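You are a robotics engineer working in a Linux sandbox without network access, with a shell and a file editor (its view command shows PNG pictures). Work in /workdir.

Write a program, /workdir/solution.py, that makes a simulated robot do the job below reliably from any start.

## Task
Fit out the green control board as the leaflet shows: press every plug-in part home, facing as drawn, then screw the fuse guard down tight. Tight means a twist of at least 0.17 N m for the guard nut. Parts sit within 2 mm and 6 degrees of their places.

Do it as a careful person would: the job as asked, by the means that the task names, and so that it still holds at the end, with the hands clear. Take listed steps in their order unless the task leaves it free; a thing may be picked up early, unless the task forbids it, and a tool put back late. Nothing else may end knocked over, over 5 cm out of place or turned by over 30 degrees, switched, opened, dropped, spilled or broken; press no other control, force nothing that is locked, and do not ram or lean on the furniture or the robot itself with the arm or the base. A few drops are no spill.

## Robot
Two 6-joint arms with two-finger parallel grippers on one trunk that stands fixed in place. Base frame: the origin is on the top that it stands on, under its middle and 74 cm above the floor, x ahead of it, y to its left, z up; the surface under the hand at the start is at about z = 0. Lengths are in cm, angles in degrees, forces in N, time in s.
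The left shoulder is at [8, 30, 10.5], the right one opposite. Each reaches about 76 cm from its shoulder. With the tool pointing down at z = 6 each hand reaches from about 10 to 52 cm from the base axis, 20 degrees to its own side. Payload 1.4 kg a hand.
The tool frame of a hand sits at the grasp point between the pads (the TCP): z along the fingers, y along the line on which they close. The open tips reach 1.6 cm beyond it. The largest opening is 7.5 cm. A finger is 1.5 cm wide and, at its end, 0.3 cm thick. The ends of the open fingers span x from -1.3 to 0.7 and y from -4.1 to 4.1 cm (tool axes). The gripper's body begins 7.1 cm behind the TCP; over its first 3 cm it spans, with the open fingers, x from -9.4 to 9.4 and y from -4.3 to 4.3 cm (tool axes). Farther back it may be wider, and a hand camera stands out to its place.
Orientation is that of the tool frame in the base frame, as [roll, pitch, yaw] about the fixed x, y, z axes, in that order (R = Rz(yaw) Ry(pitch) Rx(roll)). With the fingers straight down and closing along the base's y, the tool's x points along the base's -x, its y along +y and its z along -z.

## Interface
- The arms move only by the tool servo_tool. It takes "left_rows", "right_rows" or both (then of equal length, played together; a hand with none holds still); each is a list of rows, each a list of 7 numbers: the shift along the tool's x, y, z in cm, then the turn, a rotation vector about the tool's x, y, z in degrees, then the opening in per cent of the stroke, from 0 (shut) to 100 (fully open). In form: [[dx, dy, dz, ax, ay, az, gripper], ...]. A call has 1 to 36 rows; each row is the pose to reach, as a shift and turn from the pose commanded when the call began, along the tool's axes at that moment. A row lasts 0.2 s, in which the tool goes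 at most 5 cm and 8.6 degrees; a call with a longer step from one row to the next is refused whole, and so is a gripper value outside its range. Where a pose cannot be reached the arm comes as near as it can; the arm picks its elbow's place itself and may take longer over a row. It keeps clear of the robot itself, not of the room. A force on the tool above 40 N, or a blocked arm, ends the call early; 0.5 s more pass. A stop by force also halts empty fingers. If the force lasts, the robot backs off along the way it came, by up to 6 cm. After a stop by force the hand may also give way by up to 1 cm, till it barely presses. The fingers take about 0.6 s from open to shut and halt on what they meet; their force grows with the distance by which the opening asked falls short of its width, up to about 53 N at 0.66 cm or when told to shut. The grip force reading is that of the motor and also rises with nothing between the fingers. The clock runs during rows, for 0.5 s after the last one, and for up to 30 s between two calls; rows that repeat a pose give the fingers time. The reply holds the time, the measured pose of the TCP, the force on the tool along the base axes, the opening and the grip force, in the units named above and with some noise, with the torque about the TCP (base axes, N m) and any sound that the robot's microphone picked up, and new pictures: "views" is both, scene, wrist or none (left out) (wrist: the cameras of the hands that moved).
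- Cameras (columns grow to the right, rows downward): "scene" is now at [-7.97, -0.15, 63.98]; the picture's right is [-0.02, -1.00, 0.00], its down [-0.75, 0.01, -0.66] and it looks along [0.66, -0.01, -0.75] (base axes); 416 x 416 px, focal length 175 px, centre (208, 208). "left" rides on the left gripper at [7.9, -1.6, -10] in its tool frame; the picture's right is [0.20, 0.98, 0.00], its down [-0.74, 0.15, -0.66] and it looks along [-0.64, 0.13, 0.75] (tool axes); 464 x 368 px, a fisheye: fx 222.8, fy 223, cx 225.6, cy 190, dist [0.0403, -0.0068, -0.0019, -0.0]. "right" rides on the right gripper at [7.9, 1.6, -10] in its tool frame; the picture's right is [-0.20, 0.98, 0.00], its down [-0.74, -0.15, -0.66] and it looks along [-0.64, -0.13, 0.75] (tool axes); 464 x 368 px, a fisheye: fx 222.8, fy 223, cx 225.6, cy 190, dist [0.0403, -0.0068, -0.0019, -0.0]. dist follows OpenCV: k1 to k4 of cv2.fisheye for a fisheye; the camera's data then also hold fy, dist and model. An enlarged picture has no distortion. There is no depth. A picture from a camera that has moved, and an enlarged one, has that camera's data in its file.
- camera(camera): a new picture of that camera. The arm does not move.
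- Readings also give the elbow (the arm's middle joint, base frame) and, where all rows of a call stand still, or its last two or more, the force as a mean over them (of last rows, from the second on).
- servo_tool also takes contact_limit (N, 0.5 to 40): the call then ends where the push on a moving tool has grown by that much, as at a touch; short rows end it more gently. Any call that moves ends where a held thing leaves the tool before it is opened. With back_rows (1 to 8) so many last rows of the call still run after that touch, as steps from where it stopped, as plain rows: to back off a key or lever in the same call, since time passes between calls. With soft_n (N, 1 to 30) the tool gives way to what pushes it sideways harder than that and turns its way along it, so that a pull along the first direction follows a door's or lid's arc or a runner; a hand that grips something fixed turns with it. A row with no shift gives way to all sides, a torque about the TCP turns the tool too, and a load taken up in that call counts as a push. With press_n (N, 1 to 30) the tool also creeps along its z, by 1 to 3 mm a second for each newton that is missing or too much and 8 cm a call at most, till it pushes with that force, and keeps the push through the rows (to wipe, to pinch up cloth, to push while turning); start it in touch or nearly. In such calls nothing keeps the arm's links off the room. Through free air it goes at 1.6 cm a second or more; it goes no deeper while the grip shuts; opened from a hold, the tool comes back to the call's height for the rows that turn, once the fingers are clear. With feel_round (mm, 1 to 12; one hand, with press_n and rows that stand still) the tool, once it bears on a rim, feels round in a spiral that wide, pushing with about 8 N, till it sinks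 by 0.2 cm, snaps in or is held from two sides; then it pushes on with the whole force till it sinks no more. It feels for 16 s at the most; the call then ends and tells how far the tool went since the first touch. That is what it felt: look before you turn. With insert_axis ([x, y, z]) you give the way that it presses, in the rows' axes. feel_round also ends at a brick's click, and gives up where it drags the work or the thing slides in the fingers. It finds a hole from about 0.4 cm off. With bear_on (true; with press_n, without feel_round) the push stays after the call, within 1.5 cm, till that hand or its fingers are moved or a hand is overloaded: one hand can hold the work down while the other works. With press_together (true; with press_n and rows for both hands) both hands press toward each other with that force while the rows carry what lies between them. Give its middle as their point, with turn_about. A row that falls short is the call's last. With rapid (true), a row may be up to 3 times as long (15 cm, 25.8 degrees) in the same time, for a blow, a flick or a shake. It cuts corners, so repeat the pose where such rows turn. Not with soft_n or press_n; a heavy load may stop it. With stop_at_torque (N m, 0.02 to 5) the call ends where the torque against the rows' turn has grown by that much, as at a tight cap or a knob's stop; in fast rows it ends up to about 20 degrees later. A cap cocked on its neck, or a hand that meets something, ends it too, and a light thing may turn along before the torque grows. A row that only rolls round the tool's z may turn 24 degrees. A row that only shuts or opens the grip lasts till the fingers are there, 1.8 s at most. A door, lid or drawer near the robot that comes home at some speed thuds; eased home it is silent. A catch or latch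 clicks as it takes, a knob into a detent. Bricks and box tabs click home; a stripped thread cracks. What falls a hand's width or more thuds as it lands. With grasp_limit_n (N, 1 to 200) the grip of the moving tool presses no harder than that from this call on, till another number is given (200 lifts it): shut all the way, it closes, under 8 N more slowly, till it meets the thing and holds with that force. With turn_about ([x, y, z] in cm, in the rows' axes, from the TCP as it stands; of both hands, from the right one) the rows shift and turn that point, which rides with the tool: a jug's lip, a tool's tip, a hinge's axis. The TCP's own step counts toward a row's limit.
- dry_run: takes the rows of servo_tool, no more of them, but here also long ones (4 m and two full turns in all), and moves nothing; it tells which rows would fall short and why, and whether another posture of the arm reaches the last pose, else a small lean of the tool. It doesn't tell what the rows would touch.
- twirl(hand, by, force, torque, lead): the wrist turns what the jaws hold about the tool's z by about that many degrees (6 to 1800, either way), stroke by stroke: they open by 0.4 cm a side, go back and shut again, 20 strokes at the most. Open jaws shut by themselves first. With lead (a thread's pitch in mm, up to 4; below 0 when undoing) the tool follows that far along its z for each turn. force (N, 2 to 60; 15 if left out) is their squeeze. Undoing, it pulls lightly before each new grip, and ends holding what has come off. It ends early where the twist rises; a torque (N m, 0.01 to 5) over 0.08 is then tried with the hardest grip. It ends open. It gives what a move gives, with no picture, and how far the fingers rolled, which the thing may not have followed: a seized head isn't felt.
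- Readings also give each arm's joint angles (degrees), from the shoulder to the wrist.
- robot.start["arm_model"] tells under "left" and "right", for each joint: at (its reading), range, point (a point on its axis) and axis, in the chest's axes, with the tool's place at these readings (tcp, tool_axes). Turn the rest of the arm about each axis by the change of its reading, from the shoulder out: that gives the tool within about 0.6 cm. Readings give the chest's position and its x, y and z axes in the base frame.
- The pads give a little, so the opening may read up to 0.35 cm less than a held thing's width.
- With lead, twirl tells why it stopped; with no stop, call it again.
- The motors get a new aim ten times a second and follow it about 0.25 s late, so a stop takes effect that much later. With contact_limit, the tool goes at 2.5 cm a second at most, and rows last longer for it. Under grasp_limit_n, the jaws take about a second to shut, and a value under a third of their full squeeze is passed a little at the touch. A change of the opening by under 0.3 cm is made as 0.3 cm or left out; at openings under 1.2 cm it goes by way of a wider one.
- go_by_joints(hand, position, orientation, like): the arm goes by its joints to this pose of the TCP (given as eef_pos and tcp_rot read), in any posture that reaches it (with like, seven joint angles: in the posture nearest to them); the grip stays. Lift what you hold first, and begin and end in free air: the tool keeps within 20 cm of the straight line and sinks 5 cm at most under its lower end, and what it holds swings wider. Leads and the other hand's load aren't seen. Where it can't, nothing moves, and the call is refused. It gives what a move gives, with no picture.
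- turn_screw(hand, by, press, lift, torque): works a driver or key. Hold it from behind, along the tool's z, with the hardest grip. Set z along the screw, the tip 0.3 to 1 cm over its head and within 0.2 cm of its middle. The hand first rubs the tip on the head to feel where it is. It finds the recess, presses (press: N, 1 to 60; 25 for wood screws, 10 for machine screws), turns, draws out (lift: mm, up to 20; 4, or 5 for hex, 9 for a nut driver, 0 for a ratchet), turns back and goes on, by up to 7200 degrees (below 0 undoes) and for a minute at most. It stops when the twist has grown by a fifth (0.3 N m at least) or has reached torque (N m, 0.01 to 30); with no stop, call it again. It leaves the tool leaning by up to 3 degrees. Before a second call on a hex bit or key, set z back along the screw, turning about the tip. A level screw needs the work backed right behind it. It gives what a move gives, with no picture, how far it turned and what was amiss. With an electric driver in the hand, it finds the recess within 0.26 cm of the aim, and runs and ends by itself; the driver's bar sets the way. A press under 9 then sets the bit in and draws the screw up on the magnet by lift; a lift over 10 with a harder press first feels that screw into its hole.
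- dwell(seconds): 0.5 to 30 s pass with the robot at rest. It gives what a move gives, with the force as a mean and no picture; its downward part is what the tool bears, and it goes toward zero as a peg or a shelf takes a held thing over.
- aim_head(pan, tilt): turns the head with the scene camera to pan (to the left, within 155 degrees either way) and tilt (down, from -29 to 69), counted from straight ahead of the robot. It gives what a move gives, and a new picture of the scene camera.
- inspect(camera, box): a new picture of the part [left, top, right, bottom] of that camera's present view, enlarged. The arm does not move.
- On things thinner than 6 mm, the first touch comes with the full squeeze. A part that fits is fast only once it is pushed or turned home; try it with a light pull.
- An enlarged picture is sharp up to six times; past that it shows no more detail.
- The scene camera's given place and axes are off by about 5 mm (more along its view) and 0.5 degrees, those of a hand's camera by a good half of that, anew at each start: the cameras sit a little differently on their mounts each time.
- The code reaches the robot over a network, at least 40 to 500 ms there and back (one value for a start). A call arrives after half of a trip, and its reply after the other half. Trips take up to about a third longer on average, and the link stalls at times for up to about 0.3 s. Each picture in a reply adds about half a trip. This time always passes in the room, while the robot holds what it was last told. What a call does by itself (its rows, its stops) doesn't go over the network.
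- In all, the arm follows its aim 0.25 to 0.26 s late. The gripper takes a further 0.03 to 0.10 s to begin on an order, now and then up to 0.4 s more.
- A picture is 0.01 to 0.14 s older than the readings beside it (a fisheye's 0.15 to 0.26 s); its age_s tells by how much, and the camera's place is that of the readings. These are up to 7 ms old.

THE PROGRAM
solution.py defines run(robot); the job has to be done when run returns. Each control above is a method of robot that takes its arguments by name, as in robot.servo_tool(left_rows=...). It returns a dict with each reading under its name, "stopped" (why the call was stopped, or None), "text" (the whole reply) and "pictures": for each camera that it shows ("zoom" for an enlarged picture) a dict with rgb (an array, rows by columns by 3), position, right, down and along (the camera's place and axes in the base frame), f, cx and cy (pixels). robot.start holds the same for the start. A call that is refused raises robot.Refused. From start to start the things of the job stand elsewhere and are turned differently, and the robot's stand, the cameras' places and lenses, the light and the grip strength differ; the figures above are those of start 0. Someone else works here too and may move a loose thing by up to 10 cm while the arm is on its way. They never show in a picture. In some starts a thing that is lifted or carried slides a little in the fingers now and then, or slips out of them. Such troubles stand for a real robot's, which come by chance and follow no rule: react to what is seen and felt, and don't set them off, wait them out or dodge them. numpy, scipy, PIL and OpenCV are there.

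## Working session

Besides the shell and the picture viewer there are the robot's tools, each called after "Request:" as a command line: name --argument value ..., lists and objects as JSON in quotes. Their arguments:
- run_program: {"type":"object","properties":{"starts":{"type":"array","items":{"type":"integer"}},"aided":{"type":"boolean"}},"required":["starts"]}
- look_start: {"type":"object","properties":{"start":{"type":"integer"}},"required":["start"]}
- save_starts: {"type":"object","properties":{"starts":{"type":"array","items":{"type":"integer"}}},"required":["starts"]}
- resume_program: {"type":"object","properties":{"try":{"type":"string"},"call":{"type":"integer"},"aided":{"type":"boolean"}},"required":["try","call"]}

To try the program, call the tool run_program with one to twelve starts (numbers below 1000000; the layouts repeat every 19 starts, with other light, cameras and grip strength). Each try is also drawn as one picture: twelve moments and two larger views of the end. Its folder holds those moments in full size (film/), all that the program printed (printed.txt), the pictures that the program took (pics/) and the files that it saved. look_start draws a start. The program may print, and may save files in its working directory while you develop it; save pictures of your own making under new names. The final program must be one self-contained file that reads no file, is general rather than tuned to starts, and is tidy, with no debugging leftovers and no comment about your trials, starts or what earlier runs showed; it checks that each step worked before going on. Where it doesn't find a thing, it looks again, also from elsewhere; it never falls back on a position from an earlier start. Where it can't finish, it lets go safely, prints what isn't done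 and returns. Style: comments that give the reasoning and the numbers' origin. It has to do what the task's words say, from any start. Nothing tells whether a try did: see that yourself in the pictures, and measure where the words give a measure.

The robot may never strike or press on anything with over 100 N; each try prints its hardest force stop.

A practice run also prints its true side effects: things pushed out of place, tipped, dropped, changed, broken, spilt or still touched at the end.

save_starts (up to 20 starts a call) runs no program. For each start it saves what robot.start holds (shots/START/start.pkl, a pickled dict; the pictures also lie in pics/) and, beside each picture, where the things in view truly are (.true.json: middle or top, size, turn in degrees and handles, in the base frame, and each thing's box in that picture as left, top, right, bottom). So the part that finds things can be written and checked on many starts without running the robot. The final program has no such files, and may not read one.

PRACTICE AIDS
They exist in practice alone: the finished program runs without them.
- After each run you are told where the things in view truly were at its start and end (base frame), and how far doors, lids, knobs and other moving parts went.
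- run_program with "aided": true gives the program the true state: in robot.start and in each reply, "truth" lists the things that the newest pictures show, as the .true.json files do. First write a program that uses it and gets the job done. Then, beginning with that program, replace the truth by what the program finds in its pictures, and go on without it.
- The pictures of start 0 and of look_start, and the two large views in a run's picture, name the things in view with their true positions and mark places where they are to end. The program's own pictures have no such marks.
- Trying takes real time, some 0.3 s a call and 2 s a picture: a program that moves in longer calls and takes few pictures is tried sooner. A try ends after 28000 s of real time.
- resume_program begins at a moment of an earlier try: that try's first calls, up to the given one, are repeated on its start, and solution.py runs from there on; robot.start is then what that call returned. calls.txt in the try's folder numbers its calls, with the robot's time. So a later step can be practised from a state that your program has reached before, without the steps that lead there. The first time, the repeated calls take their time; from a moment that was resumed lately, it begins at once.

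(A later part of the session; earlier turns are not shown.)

```bash
cd /workdir && cat src/d_vision.py src/e_arms.py
```

```text
# ----------------------------------------------------------------------------------------------
# Fitting shapes to pictures
# ----------------------------------------------------------------------------------------------

class View:
    """An enlarged (pinhole) picture, the pose of its camera and the colour of the mat in it."""

    def __init__(self, picture, camera, grey, mat="mat"):
        self.picture, self.camera, self.f, self.mat = picture, camera, picture["f"], STUFF_INDEX[mat]
        self.centre = np.array([picture["cx"], picture["cy"]]) - 0.5
        self.rgb = cv2.GaussianBlur(picture["rgb"].astype(np.float32), (0, 0), 0.7) / np.float32(grey)
        self.size = np.array(self.rgb.shape[1::-1])
        # The root evens out the contrast of edges between dark and between bright things.
        self.tone = np.sqrt(self.rgb + 0.03)

    @property
    def eye(self):
        return self.camera[:3, 3]

    def project(self, points):
        local = (points - self.eye) @ self.camera[:3, :3]
        return self.f * local[..., :2] / np.maximum(local[..., 2:], 0.5) + self.centre

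    def rays(self, pixels):
        flat = (np.asarray(pixels, float) - self.centre) / self.f
        return unit(np.concatenate([flat, np.ones_like(flat[..., :1])], -1)) @ self.camera[:3, :3].T

    def inside(self, pixels, margin=0):
        return ((pixels >= margin) & (pixels <= self.size - 1 - margin)).all(-1)

    def scale(self, point):
        """Pixels per cm at a point."""
        return self.f / max((point - self.eye) @ self.camera[:3, 2], 1.0)

    def on_level(self, pixels, height=0.0):
        """Where the rays of these pixels meet a level plane."""
        rays = self.rays(pixels)
        return self.eye + rays * (height - self.eye[2]) / np.minimum(rays[..., 2:], -0.01)

    def cast(self, pixels, things):
        """For each pixel: distance, thing, face and stuff of what it shows (-1 for none)."""
        rays = self.rays(pixels)
        distance = np.full(len(rays), np.inf)
        which, face, stuff = np.full((3, len(rays)), -1)
        for i, (shape, frame) in enumerate(things):
            d, f = shape.cast(carry(inverse(frame), self.eye), rays @ frame[:3, :3])
            nearer = d < distance
            distance[nearer], which[nearer], face[nearer] = d[nearer], i, f[nearer]
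            stuff[nearer] = shape.stuff[f[nearer]]
        return distance, which, face, stuff


def sample(image, pixels):
    """The image at these points, between its pixels."""
    pixels = pixels.astype(np.float32)
    flat = pixels.reshape(len(pixels), -1, 2)
    out = cv2.remap(image, flat[..., 0], flat[..., 1], cv2.INTER_LINEAR, borderMode=cv2.BORDER_REPLICATE)
    return out.reshape(pixels.shape[:-1] + image.shape[2:])


class Outline:
    """Points on those edges of a shape that a view shows, with the stuff to either side."""

    def __init__(self, view, shape, frame, others=(), spacing=7.0):
        self.view = view
        eye = carry(inverse(frame), view.eye)
        front = shape.planes[:, :3] @ eye + shape.planes[:, 3] > 0
        edges = shape.edges[front[shape.edges[:, 2:]].any(1)]
        normals = shape.planes[edges[:, 2:], :3]
        rim = ~front[edges[:, 2:]].all(1)
        # The facets of a cylinder meet at a small angle and show only as its outline.
        keep = rim | ((normals[:, 0] * normals[:, 1]).sum(1) < 0.8)
        edges, normals, rim = edges[keep], normals[keep], rim[keep]
        ends = view.project(carry(frame, shape.corners[edges[:, :2]]))
        count = np.minimum(norm(ends[:, 1] - ends[:, 0]) / spacing + 0.6, 150).astype(int)
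        which = np.repeat(np.arange(len(edges)), count)
        along = (np.arange(len(which)) - np.repeat(np.cumsum(count) - count, count) + 0.5) / count[which]
        edges, normals, rim = edges[which], normals[which], rim[which]
        start, run = shape.corners[edges[:, 0]], shape.corners[edges[:, 1]] - shape.corners[edges[:, 0]]
        points, radius = start + along[:, None] * run, shape.radius[edges[:, 2]]
        pixels = view.project(carry(frame, points))
        keep = view.inside(pixels, 4) & (np.minimum(along, 1 - along) * norm(run) >= radius)
        keep &= (carry(frame, points) - view.eye) @ view.camera[:3, 2] > 2
        edges, normals, rim, points, radius, pixels, run, along = (
            a[keep] for a in (edges, normals, rim, points, radius, pixels, run, along))
        tangent = unit(view.project(carry(frame, points + 0.01 * unit(run))) - pixels)
        across = tangent[:, ::-1] * [1, -1]
        # What lies a little to each side tells whether the edge shows, and between which stuffs.
        sides = np.concatenate([pixels - 1.3 * across, pixels + 1.3 * across])
        distance, thing, face, stuff = (a.reshape(2, -1) for a in view.cast(sides, [(shape, frame), *others]))
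        face = np.where(thing == 0, face, -1)
        own = (face == edges[:, 2]) | (face == edges[:, 3])
        own |= (thing == 0) & (np.abs(distance - norm(points - eye)) < 0.12)
        hidden = (distance < norm(points - eye) - 0.4) & ~own
        alike = (thing == 0).all(0) & (stuff[0] == stuff[1])
        flush = alike & ((shape.planes[face[0], :3] * shape.planes[face[1], :3]).sum(1) > 0.8)
        keep = own.any(0) & ~hidden.any(0) & ~flush & ~PATCHY[shape.stuff[edges[:, 2]]]
        # A rounded edge shows inside the sharp one: where the ray grazes it, or halfway round.
        outward = normals.sum(1)
        graze = unit(np.cross(run, points - eye))
        graze *= np.sign((graze * outward).sum(1))[:, None]
        self.inset = (radius[:, None] * (np.where(rim[:, None], graze, unit(outward)) - outward))[keep]
        self.points, self.across = points[keep] + self.inset, across[keep]
        self.stuff = np.where(PATCHY[stuff], -1, stuff)[:, keep]
        self.edges, self.along, self.run = edges[keep], along[keep], unit(run[keep])
        self.weight = np.where(stuff[0] == stuff[1], np.where(radius > 0, 0.25, 0.4), 1.0)[keep]
        self.weight[(PATCHY[stuff] & (stuff >= 0)).any(0)[keep]] *= 0.3

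    def seek(self, frame, reach):
        """Search across each edge, this many pixels to either side, for the likeliest step in colour."""
        view = self.view
        pixels = view.project(carry(frame, self.points))
        steps = np.arange(-int(reach) - 4, int(reach) + 5)
        line = pixels[:, None] + steps[:, None] * self.across[:, None]
        aside = 1.5 * self.across[:, None, ::-1] * [1, -1]
        tone = (sample(view.tone, line - aside) + sample(view.tone, line) + sample(view.tone, line + aside)) / 3
        step = norm(tone[:, 2:] - tone[:, :-2])
        left, step, right = step[:, 2:-4], step[:, 3:-3], step[:, 4:-2]
        tints = tint(np.maximum(tone ** 2 - 0.03, 0))
        fit = 0
        for side, (near, far) in enumerate([(slice(1, -7), slice(7, -1)), (slice(7, -1), slice(1, -7))]):
            known = self.stuff[side] >= 0
            like = np.maximum(likeness(tints, self.stuff[side][:, None]), -3)
            # Where nothing is known behind an outline, the stuff should at least end there.
            ends = (self.stuff[1 - side] < 0)[:, None] * -0.4 * (like[:, far] + 3)
            fit = fit + known[:, None] * (like[:, near] + ends)
        steps = steps[4:-4]
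        score = np.log(np.minimum(step, 0.25) + 0.01) + fit - 1.5 * (steps / reach) ** 2
        score[(step < left) | (step < right) | (step < 0.014) | ~view.inside(line[:, 4:-4], 2)] = -np.inf
        best = np.arange(len(score)), score.argmax(1)
        bend = left[best] - 2 * step[best] + right[best]
        offset = steps[best[1]] + np.clip(0.5 * (left[best] - right[best]) / np.minimum(bend, -1e-6), -0.5, 0.5)
        self.found = pixels + offset[:, None] * self.across
        self.trust = np.isfinite(score[best]) * np.minimum(step[best] / 0.05, 1) * np.exp(0.6 * fit[best])

    def misses(self, frame):
        return ((self.found - self.view.project(carry(frame, self.points))) * self.across).sum(1)

    def borne(self, frame):
        """From 0 to 1: how well the picture bears each point out."""
        return np.minimum(2 * self.trust, 1) * np.exp(-(self.misses(frame) / 2.0) ** 2)

    def slopes(self, frame, pivot):
        """How each point moves across its edge for a shift (cm) and a turn (degrees) about the pivot."""
        view, points = self.view, carry(frame, self.points)
        local = (points - view.eye) @ view.camera[:3, :3]
        deep = -(self.across * local[:, :2]).sum(1) / local[:, 2]
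        pull = np.column_stack([self.across, deep]) * (view.f / local[:, 2:]) @ view.camera[:3, :3].T
        return np.hstack([pull, np.radians(np.cross(points - pivot, pull))])


class Fit:
    """The pose of a shape that best explains the edges in some views.

    The search starts reach (cm) wide and narrows to about a pixel. The guess also acts as a prior,
    with these spreads (cm, degrees) along the given axes. With slack (cm), each view may see the
    shape that much shifted, as the arm's place is known no better. support is the share of the
    shape's edges that the views bear out.
    """

    def __init__(self, views, shape, guess, others=(), reach=0.3, spread=(1, 1, 1, 15, 15, 15), axes=None,
                 pivot=None, slack=1e-4, spacing=7.0):
        frame, nudges = guess, np.zeros((len(views), 3))
        pivot = shape.middle if pivot is None else carry(inverse(guess), pivot)
        whiten = np.kron(np.eye(2), (np.eye(3) if axes is None else axes).T) / np.array(spread, float)[:, None]
        normal = prior = block_diag(whiten.T @ whiten, np.eye(nudges.size) / slack ** 2)
        widest = [max(reach * view.scale(carry(guess, pivot)), 3) for view in views]
        stages = 2 + int(np.log(max(widest) / 2.5) / np.log(1.8) + 0.3)
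        for reaches in np.geomspace(widest, np.full(len(views), 2.5), stages):
            outlines = [Outline(v, shape, shift(*n) @ frame, others, spacing) for v, n in zip(views, nudges)]
            seen = [(i, outline) for i, outline in enumerate(outlines) if len(outline.points)]
            for i, outline in seen:
                outline.seek(shift(*nudges[i]) @ frame, reaches[i])
            for narrowing in (0.6, 0.4, 0.28):
                point = carry(frame, pivot)
                drift = np.r_[point - carry(guess, pivot), spin_of(frame[:3, :3] @ guess[:3, :3].T), nudges.ravel()]
                normal, pull = prior.copy(), -prior @ drift
                for i, outline in seen:
                    miss, width = outline.misses(shift(*nudges[i]) @ frame), narrowing * reaches[i]
                    slopes = outline.slopes(frame, point)
                    slopes = np.hstack([slopes, np.kron(np.eye(len(views))[i], slopes[:, :3])])
                    # Neighbours on an edge err alike, so each counts as if it were good to 1.5 pixels only.
                    w = outline.weight * outline.trust / (1 + (miss / width) ** 2) ** 2 / max(1.5, 0.4 * width) ** 2
                    normal += slopes.T * w @ slopes
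                    pull += slopes.T @ (w * miss)
                step = np.linalg.solve(normal, pull)
                frame = shift(*step[:3]) @ turned_about(frame, spin(step[3:6]), point)
                nudges += step[6:].reshape(-1, 3)
        self.views, self.shape, self.others = views, shape, others
        self.frame, self.frames = frame, [shift(*nudge) @ frame for nudge in nudges]
        self.pivot, self.covariance = carry(frame, pivot), np.linalg.inv(normal)[:6, :6]
        self.count = sum(outline.weight @ outline.borne(self.frames[i]) for i, outline in seen)
        self.support = self.count / (sum(outline.weight.sum() for _, outline in seen) + 3)

    @cached_property
    def merit(self):
        """What speaks for the pose, in square cm a view: colours and edges that show, less those that don't."""
        total = 0.0
        for view, frame in zip(self.views, self.frames):
            middle = carry(frame, self.shape.middle)
            axes = swing(view.camera[:3, 2], middle - view.eye) @ view.camera[:3, :2]
            pixels = view.project(middle + grid(int(self.shape.reach / 0.04), 0.08).reshape(-1, 2) @ axes.T)
            distance, _, _, stuff = view.cast(pixels, [(self.shape, frame)])
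            pixels, distance, stuff = (a[(stuff >= 0) & view.inside(pixels, 2)] for a in (pixels, distance, stuff))
            beyond, _, _, behind = view.cast(pixels, self.others)
            shown = distance < beyond + 0.3
            if shown.any():
                colours = sample(view.rgb, pixels[shown])
                total += 0.08 ** 2 * evidence(colours, [stuff[shown]], view.mat, behind[shown]).sum()
            outline = Outline(view, self.shape, frame, self.others, 0.08 * view.scale(middle))
            if len(outline.points):
                outline.seek(frame, 3)
                total += 0.08 * 0.3 * outline.weight @ (outline.borne(frame) - 0.3)
        return total / len(self.views)


def grid(count, step):
    """A square of points about 0, as rows by columns by (x, y)."""
    line = (np.arange(count) - (count - 1) / 2) * step
    return np.stack(np.meshgrid(line, line), -1)


def edge_field(image, contrast):
    """Each edge as (cos, sin) of twice its direction, so that crossing edges cancel."""
    gx, gy = (cv2.Sobel(image, cv2.CV_32F, *d, scale=1 / 8) for d in ((1, 0), (0, 1)))
    strength = (gx * gx + gy * gy).sum(-1, keepdims=True)
    return np.stack([(gx * gx - gy * gy).sum(-1), 2 * (gx * gy).sum(-1)], -1) / (strength + contrast ** 2)


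class Gallery:
    """Coarse pictures of a shape from all round, to find its pose where nothing is known of it."""

    CELL, FINE, SIDES, ROLLS = 0.2, 3, 200, 24

    def __init__(self, shape):
        self.shape, self.stuffs = shape, np.unique(shape.stuff)
        self.cells = int(2 * shape.reach / self.CELL) + 1
        k = np.arange(self.SIDES) + 0.5
        height, around = 1 - 2 * k / self.SIDES, k * np.pi * (3 - np.sqrt(5))
        flat = np.sqrt(1 - height ** 2)
        self.cameras = [swing(Z, d) for d in np.c_[flat * np.cos(around), flat * np.sin(around), height]]
        size = self.cells * self.FINE
        rays = unit(np.dstack([grid(size, self.CELL / self.FINE), np.full((size, size), 18.0)]).reshape(-1, 3))
        pictures = []
        for camera in self.cameras:
            face = shape.cast(shape.middle - 18.0 * camera[:, 2], rays @ camera.T)[1].reshape(size, size)
            cover = ((shape.stuff[face][..., None] == self.stuffs) & (face >= 0)[..., None]).astype(np.float32)
            sharp = cover[..., ~PATCHY[self.stuffs]]
            shading = (0.15 * shape.planes[face, :3] * sharp.sum(-1, keepdims=True)).astype(np.float32)
            edges = edge_field(cv2.GaussianBlur(np.dstack([sharp, shading]), (0, 0), 0.8), 0.12)
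            pictures.append(self.shrunk(np.dstack([cover, edges])).ravel())
        self.pictures = np.array(pictures)

    def shrunk(self, image):
        size = len(image) // self.FINE
        return image.reshape(size, self.FINE, size, self.FINE, -1).mean((1, 3))

    def guesses(self, view, place, span, others, count):
        """The best few distinct poses, with the shape's middle within span of a place."""
        camera = swing(view.camera[:3, 2], place - view.eye) @ view.camera[:3, :3]
        stride, steps = 1, int(span / self.CELL)
        if steps > 5:
            stride, steps = 2, steps // 2
        size = (self.cells + 2 * steps * stride) * self.FINE
        pitch, wide = self.CELL / self.FINE, int(size * 1.42) // 2 * 2
        pixels = view.project(place + grid(wide, pitch) @ camera[:, :2].T)
        blur = max(0.4 * pitch * view.scale(place), 0.1)
        rgb = sample(cv2.GaussianBlur(view.rgb, (0, 0), blur), pixels)
        distance, _, _, behind = (np.kron(a.reshape(wide // 2, -1), np.ones((2, 2), int))
                                  for a in view.cast(pixels[::2, ::2].reshape(-1, 2), others))
        hidden = distance < norm(place - view.eye) - 1.2
        clear = view.inside(pixels, 2) & (cv2.dilate(hidden.astype(np.uint8), np.ones((5, 5))) == 0)
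        # An edge counts three times as much as a cell of the right colour.
        edges = 3 * edge_field(np.sqrt(rgb + 0.03), 0.025)
        field = np.dstack([*evidence(rgb, self.stuffs, view.mat, behind), edges]) * clear[..., None]
        field = [np.ascontiguousarray(f, np.float32) for f in np.moveaxis(field, -1, 0)]
        found = []
        for roll in np.arange(self.ROLLS) * 360 / self.ROLLS:
            points = grid(size, 1) @ spin(roll * Z)[:2, :2].T + (wide - 1) / 2
            turned = self.shrunk(np.dstack([sample(f, points) for f in field]))
            turned[..., -2:] = turned[..., -2:] @ spin(2 * roll * Z)[:2, :2]
            windows = sliding_window_view(turned, (self.cells, self.cells), (0, 1))[::stride, ::stride]
            scores = self.pictures @ np.moveaxis(windows, 2, -1).reshape(-1, self.pictures.shape[1]).T
            offsets = grid(2 * steps + 1, stride * self.CELL).reshape(-1, 2)[scores.argmax(1)]
            found += [(score, side, roll, offset) for side, (score, offset) in enumerate(zip(scores.max(1), offsets))]
        frames = []
        for _, side, roll, offset in sorted(found, key=lambda f: -f[0])[:40 * count]:
            rolled = camera @ spin(roll * Z)
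            frame = pose(rolled @ self.cameras[side].T, place + rolled[:, :2] @ offset) @ shift(*-self.shape.middle)
            if all(self.shape.differ(frame, other) > 24 for other in frames):
                frames.append(frame)
                if len(frames) == count:
                    break
        return frames


@lru_cache(None)
def gallery(shape):
    return Gallery(shape)


def recognise(views, shape, place, span, others, seeds=(), count=8, slack=1e-4, depth=1.5):
    """The best fit of a shape whose middle lies within span of a place, however it is turned."""
    guesses = [*seeds, *[frame for view in views for frame in gallery(shape).guesses(view, place, span, others, count)]]
    fits = [Fit(views, shape, guess, others, 0.3 if len(views) == 1 else 0.5, (1.5, 1.5, depth, 20, 20, 20),
                swing(Z, place - views[0].eye), slack=slack, spacing=max(0.15 * views[0].scale(place), 2.5))
            for guess in guesses]
    return max(fits, key=lambda fit: fit.merit)


def find_flat(view, shape, stuffs, others, around=(35, 0), span=(40, 80), yaws=range(0, 360, 5)):
    """The pose of a big thing that lies flat, by laying its top view over that of the table."""
    cell, cells = 0.4, int(2 * shape.reach / 0.4) + 8
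    height = shape.solids[0].corners[:, 2].max()
    spots = grid(cells, cell).reshape(-1, 2)
    face = shape.cast(200 * Z, unit(np.c_[spots, np.full(len(spots), height - 200)]))[1].reshape(cells, cells)
    # Round the thing its main stuff has to end, or any large patch of that colour would do.
    rim = (cv2.dilate((face >= 0).astype(np.uint8), np.ones((9, 9))) > 0) & (face < 0)
    tops = [((shape.stuff[face] == STUFF_INDEX[group[0]]) & (face >= 0)).astype(np.float32) for group in stuffs]
    tops[0] -= rim
    axes = [np.arange(a - s - cells * cell / 2, a + s + cells * cell / 2, cell) for a, s in zip(around, span)]
    points = np.stack(np.meshgrid(*axes, [height]), -1)[:, :, 0]
    pixels = view.project(points)
    shown = view.inside(pixels) & (view.cast(pixels.reshape(-1, 2), others)[1] < 0).reshape(pixels.shape[:2])
    tints = tint(sample(view.rgb, pixels))
    maps = [np.float32(shown * (np.exp(np.max([likeness(tints, STUFF_INDEX[s]) for s in group], 0)) - 0.4))
            for group in stuffs]
    best = -np.inf, None
    for yaw in yaws:
        spots = grid(cells, 1) @ spin(yaw * Z)[:2, :2] + (cells - 1) / 2
        scores = sum(cv2.matchTemplate(seen, sample(top, spots), cv2.TM_CCORR) for seen, top in zip(maps, tops))
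        if scores.max() > best[0]:
            row, column = np.unravel_index(scores.argmax(), scores.shape)
            best = scores.max(), pose(spin(yaw * Z), (*points[row, column, :2] + (cells - 1) * cell / 2, 0))
    return best[1]


# ----------------------------------------------------------------------------------------------
# The arms' geometry, from robot.start["arm_model"]. Joint angles here count from a straight arm
# that points up; the readings' third joint, which is fixed, is left out.
# ----------------------------------------------------------------------------------------------

BASES = {"left": np.array([6.0, 30.0, 10.5]), "right": np.array([6.0, -30.0, 10.5])}
SHOULDER, UPPER_ARM, FOREARM, WRIST = 2.0, 26.4, 25.22, 7.43
TOOL = np.array([4.4, 0.0, 16.59])
# The elbow is kept bent by 14 degrees or more, as a straight arm can't be steered outward.
LIMITS = np.array([[-125, -88, 14, -74.3, -88, -118], [125, 118, 161.3, 101.7, 88, 118]])
AXES = [Z, Y, Y, Y, -X, Z]
LINKS = [(0, 0, 0), (SHOULDER, 0, 0), (0, 0, UPPER_ARM), (0, 0, FOREARM), (0, 0, WRIST), (0, 0, 0)]


def links(hand, joints):
    """The poses of the six links and of the tool, for one set of joint angles or many."""
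    joints = np.radians(joints)
    frame, frames = pose(None, BASES[hand]), []
    for i, (axis, link) in enumerate(zip(AXES, LINKS)):
        across = np.cross(np.eye(3), axis)
        step = np.zeros(joints.shape[:-1] + (4, 4)) + pose(None, link)
        a = joints[..., i, None, None]
        step[..., :3, :3] += np.sin(a) * across + (1 - np.cos(a)) * (across @ across)
        frame = frame @ step
        frames.append(frame)
    return frames + [frame @ pose(None, TOOL)]


def tool_at(hand, joints):
    return links(hand, joints)[-1]


def joints_for(hand, tool):
    """The joint angles for one pose of the tool or many, with the elbow up; nan beyond reach."""
    x, z = tool[..., :3, 0], tool[..., :3, 2]
    wrist = tool[..., :3, 3] - tool[..., :3, :3] @ TOOL - BASES[hand]
    pan = np.arctan2(wrist[..., 1], wrist[..., 0])
    ahead = np.stack([np.cos(pan), np.sin(pan), 0 * pan], -1)
    side = np.cross(Z, ahead)
    swerve = (z * side).sum(-1)
    along = unit(z - swerve[..., None] * side)
    end = wrist - WRIST * along
    out, up = (end * ahead).sum(-1) - SHOULDER, end[..., 2]
    bend = (out ** 2 + up ** 2 - UPPER_ARM ** 2 - FOREARM ** 2) / (2 * UPPER_ARM * FOREARM)
    elbow = np.arccos(np.where(np.abs(bend) < 1, bend, np.nan))
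    lift = np.arctan2(out, up) - np.arctan2(FOREARM * np.sin(elbow), UPPER_ARM + FOREARM * np.cos(elbow))
    nod = (np.arctan2((along * ahead).sum(-1), along[..., 2]) - lift - elbow + np.pi) % (2 * np.pi) - np.pi
    level = np.cross(side, along)
    roll = np.arctan2((x * np.cross(z, level)).sum(-1), (x * level).sum(-1))
    return np.degrees(np.stack([pan, lift, elbow, nod, np.arcsin(np.clip(swerve, -1, 1)), roll], -1))


def leeway(joints):
    """How many degrees the joint that is nearest to a limit has left."""
    return np.nan_to_num(np.minimum(joints - LIMITS[0], LIMITS[1] - joints).min(-1), nan=-99.0)


def camera_pose(picture):
    u, _, v = np.linalg.svd(np.array([picture["right"], picture["down"], picture["along"]], float).T)
    return pose(u @ v, picture["position"])


def read_pose(reading, hand):
    rotation = Rotation.from_euler("xyz", reading[hand + "_tcp_rot"], degrees=True).as_matrix()
    return pose(rotation, reading[hand + "_eef_pos"])
```

```bash
cd /workdir && cat src/f_table.py src/g_room.py
```

```text
# ----------------------------------------------------------------------------------------------
# What is on the table
# ----------------------------------------------------------------------------------------------

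class Thing:
    def __init__(self, name, frame):
        self.name, self.shape = name, {**PARTS, **FIXTURES}[name]
        self.sharp = False  # its pose is from close by, not from the head's far view
        self.loose = name in PARTS  # it is a part that isn't fitted yet
        self.place(frame)

    def place(self, frame):
        self.frame = frame
        # For a part that looks much the same when turned about its z: what speaks for each turn.
        self.facings = {a: 0.0 for a in FACINGS.get(self.name, [0])}

    def distance(self, points):
        return self.shape.clearance(carry(inverse(self.frame), np.reshape(points, (-1, 3)))).min()

    @property
    def middle(self):
        return carry(self.frame, self.shape.middle)

    @property
    def model(self):
        return self.shape, self.frame


FACINGS = {"relay": [0, 90, 180, 270], "driver": [0, 180], "arming plug": [0, 180], "radio": [0, 180],
           "processor": [0, 180]}
# The robot's own footing: the head's pole, which leans back, and each arm's plate and column.
POLE = Solid([*rod("finger", 8, (0, 5)).corners, *rod("finger", 8, (45, 50), (-20, 0)).corners], "finger")
FOOTING = [(Shape([rod("steel", 12, (0, 2)), POLE]), shift(-0.5))] + [
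    (Shape([box("finger", (7.4, 20.2), (0, 0.6)), rod("finger", 9, (0.6, 6)), rod("finger", 12, (6, 15))]),
     shift(*base[:2])) for base in BASES.values()]


class Terrain:
    """The height of whatever is on the table, on a grid of millimetres."""

    CORNER, CELLS = np.array([-25.0, -95.0]), np.array([1100, 1900])

    def __init__(self, models, ground=None):
        self.heights = np.zeros(self.CELLS, np.int16) if ground is None else ground.heights.copy()
        self.widened = {}
        for shape, frame in models:
            for solid in shape.solids:
                self.add(solid, frame)

    def cells(self, points):
        return np.clip(((points[..., :2] - self.CORNER) * 10 + 0.5).astype(int), 0, self.CELLS - 1)

    def add(self, solid, frame):
        corners = carry(frame, solid.corners)
        cells = self.cells(corners)
        low, high = cells.min(0), cells.max(0) + 1
        covered = np.zeros(high - low, np.uint8)
        cv2.fillConvexPoly(covered, cv2.convexHull(np.int32(cells - low)[:, ::-1]), 1)
        x, y = (np.arange(low[i], high[i]) / 10 + self.CORNER[i] for i in (0, 1))
        top = np.full(covered.shape, corners[:, 2].max())
        for a, b, c, d in solid.planes @ inverse(frame):
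            if c > 0.2:
                top = np.minimum(top, -(a * x[:, None] + b * y + d) / c)
        patch = self.heights[low[0]:high[0], low[1]:high[1]]
        np.maximum(patch, np.int16(100 * top * covered), out=patch)

    def over(self, points, margin):
        """How high each point is over the highest thing that lies within margin of it."""
        if margin not in self.widened:
            size = 2 * round(10 * margin) + 1
            kind = cv2.MORPH_ELLIPSE if margin < 0.6 else cv2.MORPH_RECT
            self.widened[margin] = cv2.dilate(self.heights, cv2.getStructuringElement(kind, (size, size)))
        cells = self.cells(points)
        return points[..., 2] - self.widened[margin][cells[..., 0], cells[..., 1]] / 100

    def room(self, points, margins, low=0.0):
        """How much room sets of points have, up to the widest margin. Below them, low cm count as more room."""
        return np.max([np.minimum(m, self.over(points, m).min(-1) + low) for m in margins], 0)


# ----------------------------------------------------------------------------------------------
# Finding things in a view of the table
# ----------------------------------------------------------------------------------------------

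# The stuffs that give each flat thing away. The first of a group is its own; the others may cover it.
FLAT_SIGNS = {"board": [["pcb"], ["black"]], "rack": [["wood"], ["pink"]], "tray": [["wood", "amber"]],
              "guard": [["amber"]]}
# For a part: its telling stuff, and the least and most of it that may show in one patch, in square cm.
PART_SIGNS = {**{f"{colour} fuse": (colour, 0.4, 12) for colour in ("yellow", "green", "orange", "blue")},
              "driver": ("purple", 0.15, 20), "relay": ("black", 1.5, 45), "arming plug": ("red", 0.4, 14),
              "radio": ("white", 0.8, 30), "processor": ("blue", 0.2, 25), "standoff": ("white", 0.15, 30),
              "nut": ("brass", 0.5, 16)}
SPHERE = unit(np.random.default_rng(0).normal(size=(200, 3)))


def disc(radius):
    size = 2 * int(radius) + 1
    return cv2.getStructuringElement(cv2.MORPH_ELLIPSE, (size, size))


def mat_colour(rgb):
    """The colour of the mat, in a picture where it is the commonest grey."""
    colours = rgb.reshape(-1, 3).astype(np.float32)
    greys = colours[np.ptp(colours, axis=1) < 0.3 * colours.max(1)]
    return np.median(greys if len(greys) else colours, 0) + 0.1


def panorama(tiles, columns, correction):
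    """One view from enlarged pictures of equal size that adjoin, with the fall of the light taken out."""
    rgb = np.vstack([np.hstack([tile["rgb"] for tile in tiles[i:i + columns]]) for i in range(0, len(tiles), columns)])
    small = cv2.resize(rgb, None, fx=1 / 8, fy=1 / 8, interpolation=cv2.INTER_AREA).astype(np.float32)
    grey = mat_colour(small[len(small) // 3:, small.shape[1] // 4:-small.shape[1] // 4])
    level = np.ones(small.shape[:2], np.float32)
    for band in (0.3, 0.2, 0.15):
        _, saturation, brightness = tint(small / grey / level[..., None])
        bare = np.float32((saturation < 0.13) & (np.abs(np.log(brightness)) < band))
        level = np.divide(*[cv2.GaussianBlur(a, (0, 0), 9) + 0.003 for a in (bare * (small / grey).mean(-1), bare)])
    light = grey * cv2.resize(level, rgb.shape[1::-1])[..., None]
    return View({**tiles[0], "rgb": rgb}, correction @ camera_pose(tiles[0]), light, "even mat")


def find_fixture(view, name, others, **where):
    """The fit of the board, the rack or the tray, which lie flat on the table."""
    shape = FIXTURES[name]
    flat = find_flat(view, shape, FLAT_SIGNS[name], others, **where)
    # The tray is nearly the same from both sides, so its rails have to tell.
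    fits = [Fit([view], shape, flat @ turn(a * Z), others, 1.2, (1.5, 1.5, 1, 3, 3, 5))
            for a in ((0, 180) if name == "tray" else (0,))]
    first = max(fits, key=lambda fit: fit.count)
    again = Fit([view], shape, first.frame, others, 1.0, (1.5, 1.5, 1, 3, 3, 5))
    return max(first, again, key=lambda fit: fit.count)


def find_guard(view, known, terrain):
    """The fit of the guard, which lies flat on whatever is under it."""
    guess = find_flat(view, PARTS["guard"], FLAT_SIGNS["guard"], FOOTING)
    pixel, fits = view.project(carry(guess, 0.4 * Z)), []
    for height in np.arange(0, 5.1, 0.3):
        frame = pose(guess[:3, :3], view.on_level(pixel, height + 0.4) - 0.4 * Z)
        if abs(terrain.over(carry(frame, skin(PARTS["guard"])), 0.1).min()) < 0.3:
            fits.append(Fit([view], PARTS["guard"], frame, known, 0.8, (1, 1, 0.2, 1, 1, 4)))
    return max(fits, key=lambda fit: fit.count, default=None)


@lru_cache(None)
def skin(shape, spacing=0.3):
    return shape.skin(spacing)


class Strangeness:
    """What a view shows that is neither table nor robot (balls) nor a known thing, at half its size."""

    def __init__(self, view, known, balls=()):
        self.view, self.known = view, known
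        self.pixels = np.stack(np.meshgrid(*[np.arange(0, n - 1, 2) + 0.5 for n in view.size]), -1)
        self.tints = tint(sample(view.rgb, self.pixels))
        self.ground = view.on_level(self.pixels, 1.0)
        self.scale = view.scale(self.ground[len(self.ground) // 2, self.ground.shape[1] // 2]) / 2
        stuff = view.cast(self.pixels.reshape(-1, 2), known)[3].reshape(self.pixels.shape[:2])
        expected = np.maximum(likeness(self.tints, view.mat), likeness(self.tints, STUFF_INDEX["bench"]))
        for kind in np.unique(stuff[stuff >= 0]):
            near = cv2.dilate(np.uint8(stuff == kind), disc(max(0.25 * self.scale, 1))) > 0
            expected = np.where(near, np.maximum(expected, likeness(self.tints, kind)), expected)
        self.strange = np.ones(expected.shape, np.uint8)
        for middle, radius in balls:
            self.strike(middle + radius * SPHERE)
        for shape, frame in FOOTING:
            for solid in shape.solids:
                self.strike(carry(frame, solid.corners))
        self.by_robot = cv2.dilate(1 - self.strange, disc(2))
        self.strange *= expected < -1.5
        # No part is 6 cm across both ways. What is that big belongs to other work, and may be tall.
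        closed = cv2.morphologyEx(self.strange, cv2.MORPH_CLOSE, disc(0.3 * self.scale))
        gaps = cv2.connectedComponents(1 - closed)[1]
        closed[(np.bincount(gaps.ravel()) < 100 * self.scale ** 2)[gaps]] = 1
        self.big = cv2.morphologyEx(closed, cv2.MORPH_OPEN, disc(3.0 * self.scale))
        for _ in range(3):  # give them back their corners
            self.big = closed * cv2.dilate(self.big, disc(0.45 * self.scale))
        self.keep_out = self.behind_big()
        self.terrain = Terrain(known, self.keep_out)

    def strike(self, points):
        """Take what lies within the outline of these points as explained."""
        if ((points - self.view.eye) @ self.view.camera[:3, 2] > 2).all():
            cv2.fillConvexPoly(self.strange, cv2.convexHull(np.int32(self.view.project(points) / 2)), 0)

    def behind_big(self):
        """A terrain that rises steeply to 28 cm (a leaflet) from the foot of each big thing on, seen from the eye."""
        terrain, feet = Terrain([]), self.view.on_level(self.pixels[self.big > 0]) - self.view.eye
        nearest = np.full(720, 300.0)
        np.minimum.at(nearest, np.int32(np.degrees(np.arctan2(feet[:, 1], feet[:, 0])) * 2 + 360), norm(feet[:, :2]))
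        x, y = (np.arange(Terrain.CELLS[i]) / 10 + Terrain.CORNER[i] - self.view.eye[i] for i in (0, 1))
        bearing = np.int32(np.degrees(np.arctan2(y, x[:, None])) * 2 + 360) % 720
        terrain.heights[:] = 100 * np.clip(3.5 * (np.hypot(y, x[:, None]) - nearest[bearing]), 0, 28)
        return terrain

    def spots(self, shown, least, most, count):
        """The places where a patch of these pixels shows that has the size of a part, in square cm."""
        shown = cv2.morphologyEx(np.float32(self.strange * shown), cv2.MORPH_OPEN, np.ones((2, 2), np.uint8))
        patches = cv2.connectedComponents(np.uint8(shown > 0.2))[1]
        size, in_big, by_robot = (np.bincount(patches.ravel(), w.ravel()) / self.scale ** 2
                                  for w in (shown > 0.2, self.big, self.by_robot))
        # A patch at the robot's outline is most likely a bit of the robot, so it comes last.
        shown *= np.float32((size < most) * (in_big < 0.4 * size) * np.where(by_robot > 0, 0.25, 1))[patches]
        areas = 2 * np.pi * 0.9 ** 2 * cv2.GaussianBlur(shown, (0, 0), 0.9 * self.scale)
        # An arm can pick nothing up that lies over 62 cm from its base.
        reach = np.min([norm(self.ground - base) for base in BASES.values()], 0)
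        areas[(self.terrain.over(self.ground, 0.1) < -9) | (reach > 62)] = 0
        for _ in range(count):
            row, column = np.unravel_index(areas.argmax(), areas.shape)
            if areas[row, column] < least:
                return
            cv2.circle(areas, (int(column), int(row)), int(2.2 * self.scale), 0, -1)
            if patches[row, column]:
                areas[cv2.dilate(np.uint8(patches == patches[row, column]), disc(self.scale)) > 0] *= 0.5
            # The part rests on whatever its ray comes down on, with its middle about 1 cm higher.
            ray = np.array([self.view.on_level(self.pixels[row, column], z) for z in np.arange(4.5, 0.7, -0.2)])
            yield ray[np.argmax(np.r_[self.terrain.over(ray[:-1], 0.1) < 1.0, True])]

    def parts(self, wanted, barred=()):
        """Those of the wanted parts (a list of names) that show. Barred: names and places that proved false."""
        guesses, found = [], []

        def consider(name, place):
            fit = recognise([self.view], PARTS[name], place, 1.2, self.known, count=6, depth=0.3)
            thing = Thing(name, fit.frame)
            trace("candidate", name, place, fit.support, fit.merit)
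            if all(other != name or norm(thing.middle - at) > 2.5 for other, at in barred):
                # Any patch of the right colour has merit; only the part itself has the right outline.
                guesses.append((fit.merit * fit.support ** 3, thing))

        def lacking(name):
            return sum(thing.name == name for thing in found) < wanted.count(name)

        def choose(least):
            for worth, thing in sorted(guesses, key=lambda guess: -guess[0]):
                if worth > least and lacking(thing.name) and not any(self.overlap(thing, other) for other in found):
                    found.append(thing)
                    self.strike(carry(thing.frame, thing.shape.corners[:, None] + 0.4 * SPHERE[:30]).reshape(-1, 3))

        for name in dict.fromkeys(wanted):
            stuff, *areas = PART_SIGNS[name]
            for place in self.spots(np.exp(likeness(self.tints, STUFF_INDEX[stuff])), *areas, 2 * wanted.count(name) + 5):
                consider(name, place)
        choose(0.9)
        # Glare or an odd pose may hide a part's colour, so try those that lack on all that is left.
        for place in self.spots(1, 0.8, 30, 8):
            for name in filter(lacking, dict.fromkeys(wanted)):
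                consider(name, place)
        choose(0.12)
        return found

    def overlap(self, a, b):
        pixels = self.view.project(carry(a.frame, skin(a.shape)))
        return (self.view.cast(pixels, [b.model])[1] == 0).mean() > 0.4

    def clutter(self):
        """Where something lies that is still not explained."""
        left = cv2.morphologyEx(self.strange * (1 - self.big), cv2.MORPH_OPEN, disc(0.5 * self.scale))
        step = max(int(0.7 * self.scale), 1)
        return self.ground[::step, ::step][left[::step, ::step] > 0]


# ----------------------------------------------------------------------------------------------
# The room that the hands and arms take
# ----------------------------------------------------------------------------------------------

# Palm, motor, camera stalk and camera, as boxes in the tool's frame that serve for either hand.
BODY = np.array([((-9.6, -4.4, -9.2), (0.9, 4.4, -6.0)), ((-8, -3.6, -20), (-0.8, 3.6, -9)),
                 ((-1, -2.6, -12.8), (9, 2.6, -11.3)), ((6.5, -3.7, -12.7), (10.7, 3.7, -8.2))])
# Balls round the arm: the link that carries each, its place on that link and its radius.
BALLS = [*[(1, (0, 0, z), 4.6) for z in (2, 6, 10, 14, 18, 22)], (2, (0, 0, 0), 6.5),
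         *[(2, (0.17 * z - 4.3, 0, z), 5.5) for z in (2, 7, 12, 17)], (2, (0, 0, 21), 4.5),
         (3, (0, 0, 0), 4.5), *[(4, (x, 0, 0), 4.0) for x in (-4.5, 0, 4.5)]]
RADII = np.array([radius for _, _, radius in BALLS])
UPPER, LOWER = slice(0, 10), slice(7, None)


def fin(z):
    """A finger's back edge, inner face and outer face at these z."""
    return [np.interp(-z, -FIN[:, 0], FIN[:, i]) for i in (1, 2, 3)]


def on_pad(x, z):
    """How far inside the outline of a finger's pad a place is."""
    return np.minimum(np.minimum(FIN_FRONT - x, 0.78 * (x - fin(z)[0])), TIP - z)


def hand_clearance(points, shut, wide):
    """How far points in a tool's frame are from that hand, while its fingers go between two openings."""
    x, y, z = np.moveaxis(points, -1, 0)
    across = np.maximum(shut / 2 - np.abs(y), np.abs(y) - wide / 2 - fin(z)[2])
    room = np.maximum(np.maximum(-on_pad(x, z), FIN[-1, 0] - z), across)
    for low, high in BODY:
        sides = [np.maximum(a - v, v - b) for v, a, b in zip((x, y, z), low, high)]
        room = np.minimum(room, np.maximum(np.maximum(sides[0], sides[1]), sides[2]))
    return room


def fin_points(heights, spacing):
    """Points on the outer faces and the edges of the shut fingers, each with the side that it is on."""
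    points = []
    for z in heights:
        back, inner, outer = fin(z)
        row = np.linspace(back, FIN_FRONT, int((FIN_FRONT - back) / spacing) + 2)
        points += [(x, outer, z) for x in row] + [(x, inner, z) for x in (row if z == TIP else row[[0, -1]])]
    return np.array([(x, side * y, z, side) for side in (-1, 1) for x, y, z in points])


def body_points(spacing):
    points = Shape([box("finger", (b - a)[:2], (a[2], b[2]), (a + b)[:2] / 2) for a, b in BODY]).skin(spacing)
    return np.c_[points, np.zeros(len(points))]


ENDS = fin_points([TIP, 0.4, -1.2], 9)
TIPS = fin_points(np.linspace(TIP, -2.2, 10), 0.5)
REST = np.vstack([fin_points([-3, -3.9, -4.7, -5.4], 1.1), body_points(2.6)])
WHOLE = np.vstack([fin_points([TIP, 0.4, -0.8, -2], 1.1), REST])


def hand_points(points, opening):
    """Those points with the fingers this far open; for many openings, a set for each."""
    return points[:, :3] + np.multiply.outer(np.multiply.outer(np.asarray(opening) / 2, points[:, 3]), Y)


class Bulk:
    """An arm in one posture or many, with what its hand holds (points in the tool's frame)."""

    def __init__(self, hand, joints, opening, load=np.zeros((0, 3))):
        frames = links(hand, joints)
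        self.tool, self.opening = frames[-1], opening
        self.balls = np.concatenate([carry(frames[link], [place]) for link, place, _ in BALLS], -2)
        self.points = carry(self.tool, np.vstack([hand_points(WHOLE, opening), load]))

    def from_balls(self, balls, radii):
        squares = ((self.points ** 2).sum(-1)[..., None] + (balls ** 2).sum(-1)[..., None, :]
                   - 2 * self.points @ np.swapaxes(balls, -1, -2))
        return (np.sqrt(np.maximum(squares.min(-2), 0)) - radii).min(-1)

    def own_room(self, terrain):
        """The room between the hand and its own arm, and between the forearm and what is on the table."""
        return np.minimum(self.from_balls(self.balls[..., UPPER, :], RADII[UPPER]),
                          (terrain.over(self.balls[..., LOWER, :], 5.0) - RADII[LOWER]).min(-1))

    def room(self, terrain, other=None, hands=True):
        """All the room that it has, up to 2.5 cm."""
        rooms = [terrain.room(self.points, (0.5, 1.2, 2.5)), self.own_room(terrain)]
        if other is not None:
            apart = norm(self.balls[..., None, :] - other.balls[..., None, :, :]) - RADII[:, None] - RADII
            rooms += [apart.min((-1, -2)), self.from_balls(other.balls, RADII), other.from_balls(self.balls, RADII)]
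        if other is not None and hands:
            rooms += [hand_clearance(carry(inverse(a.tool), b.points), a.opening, a.opening).min(-1)
                      for a, b in ((self, other), (other, self))]
        return np.min(rooms, 0)
```

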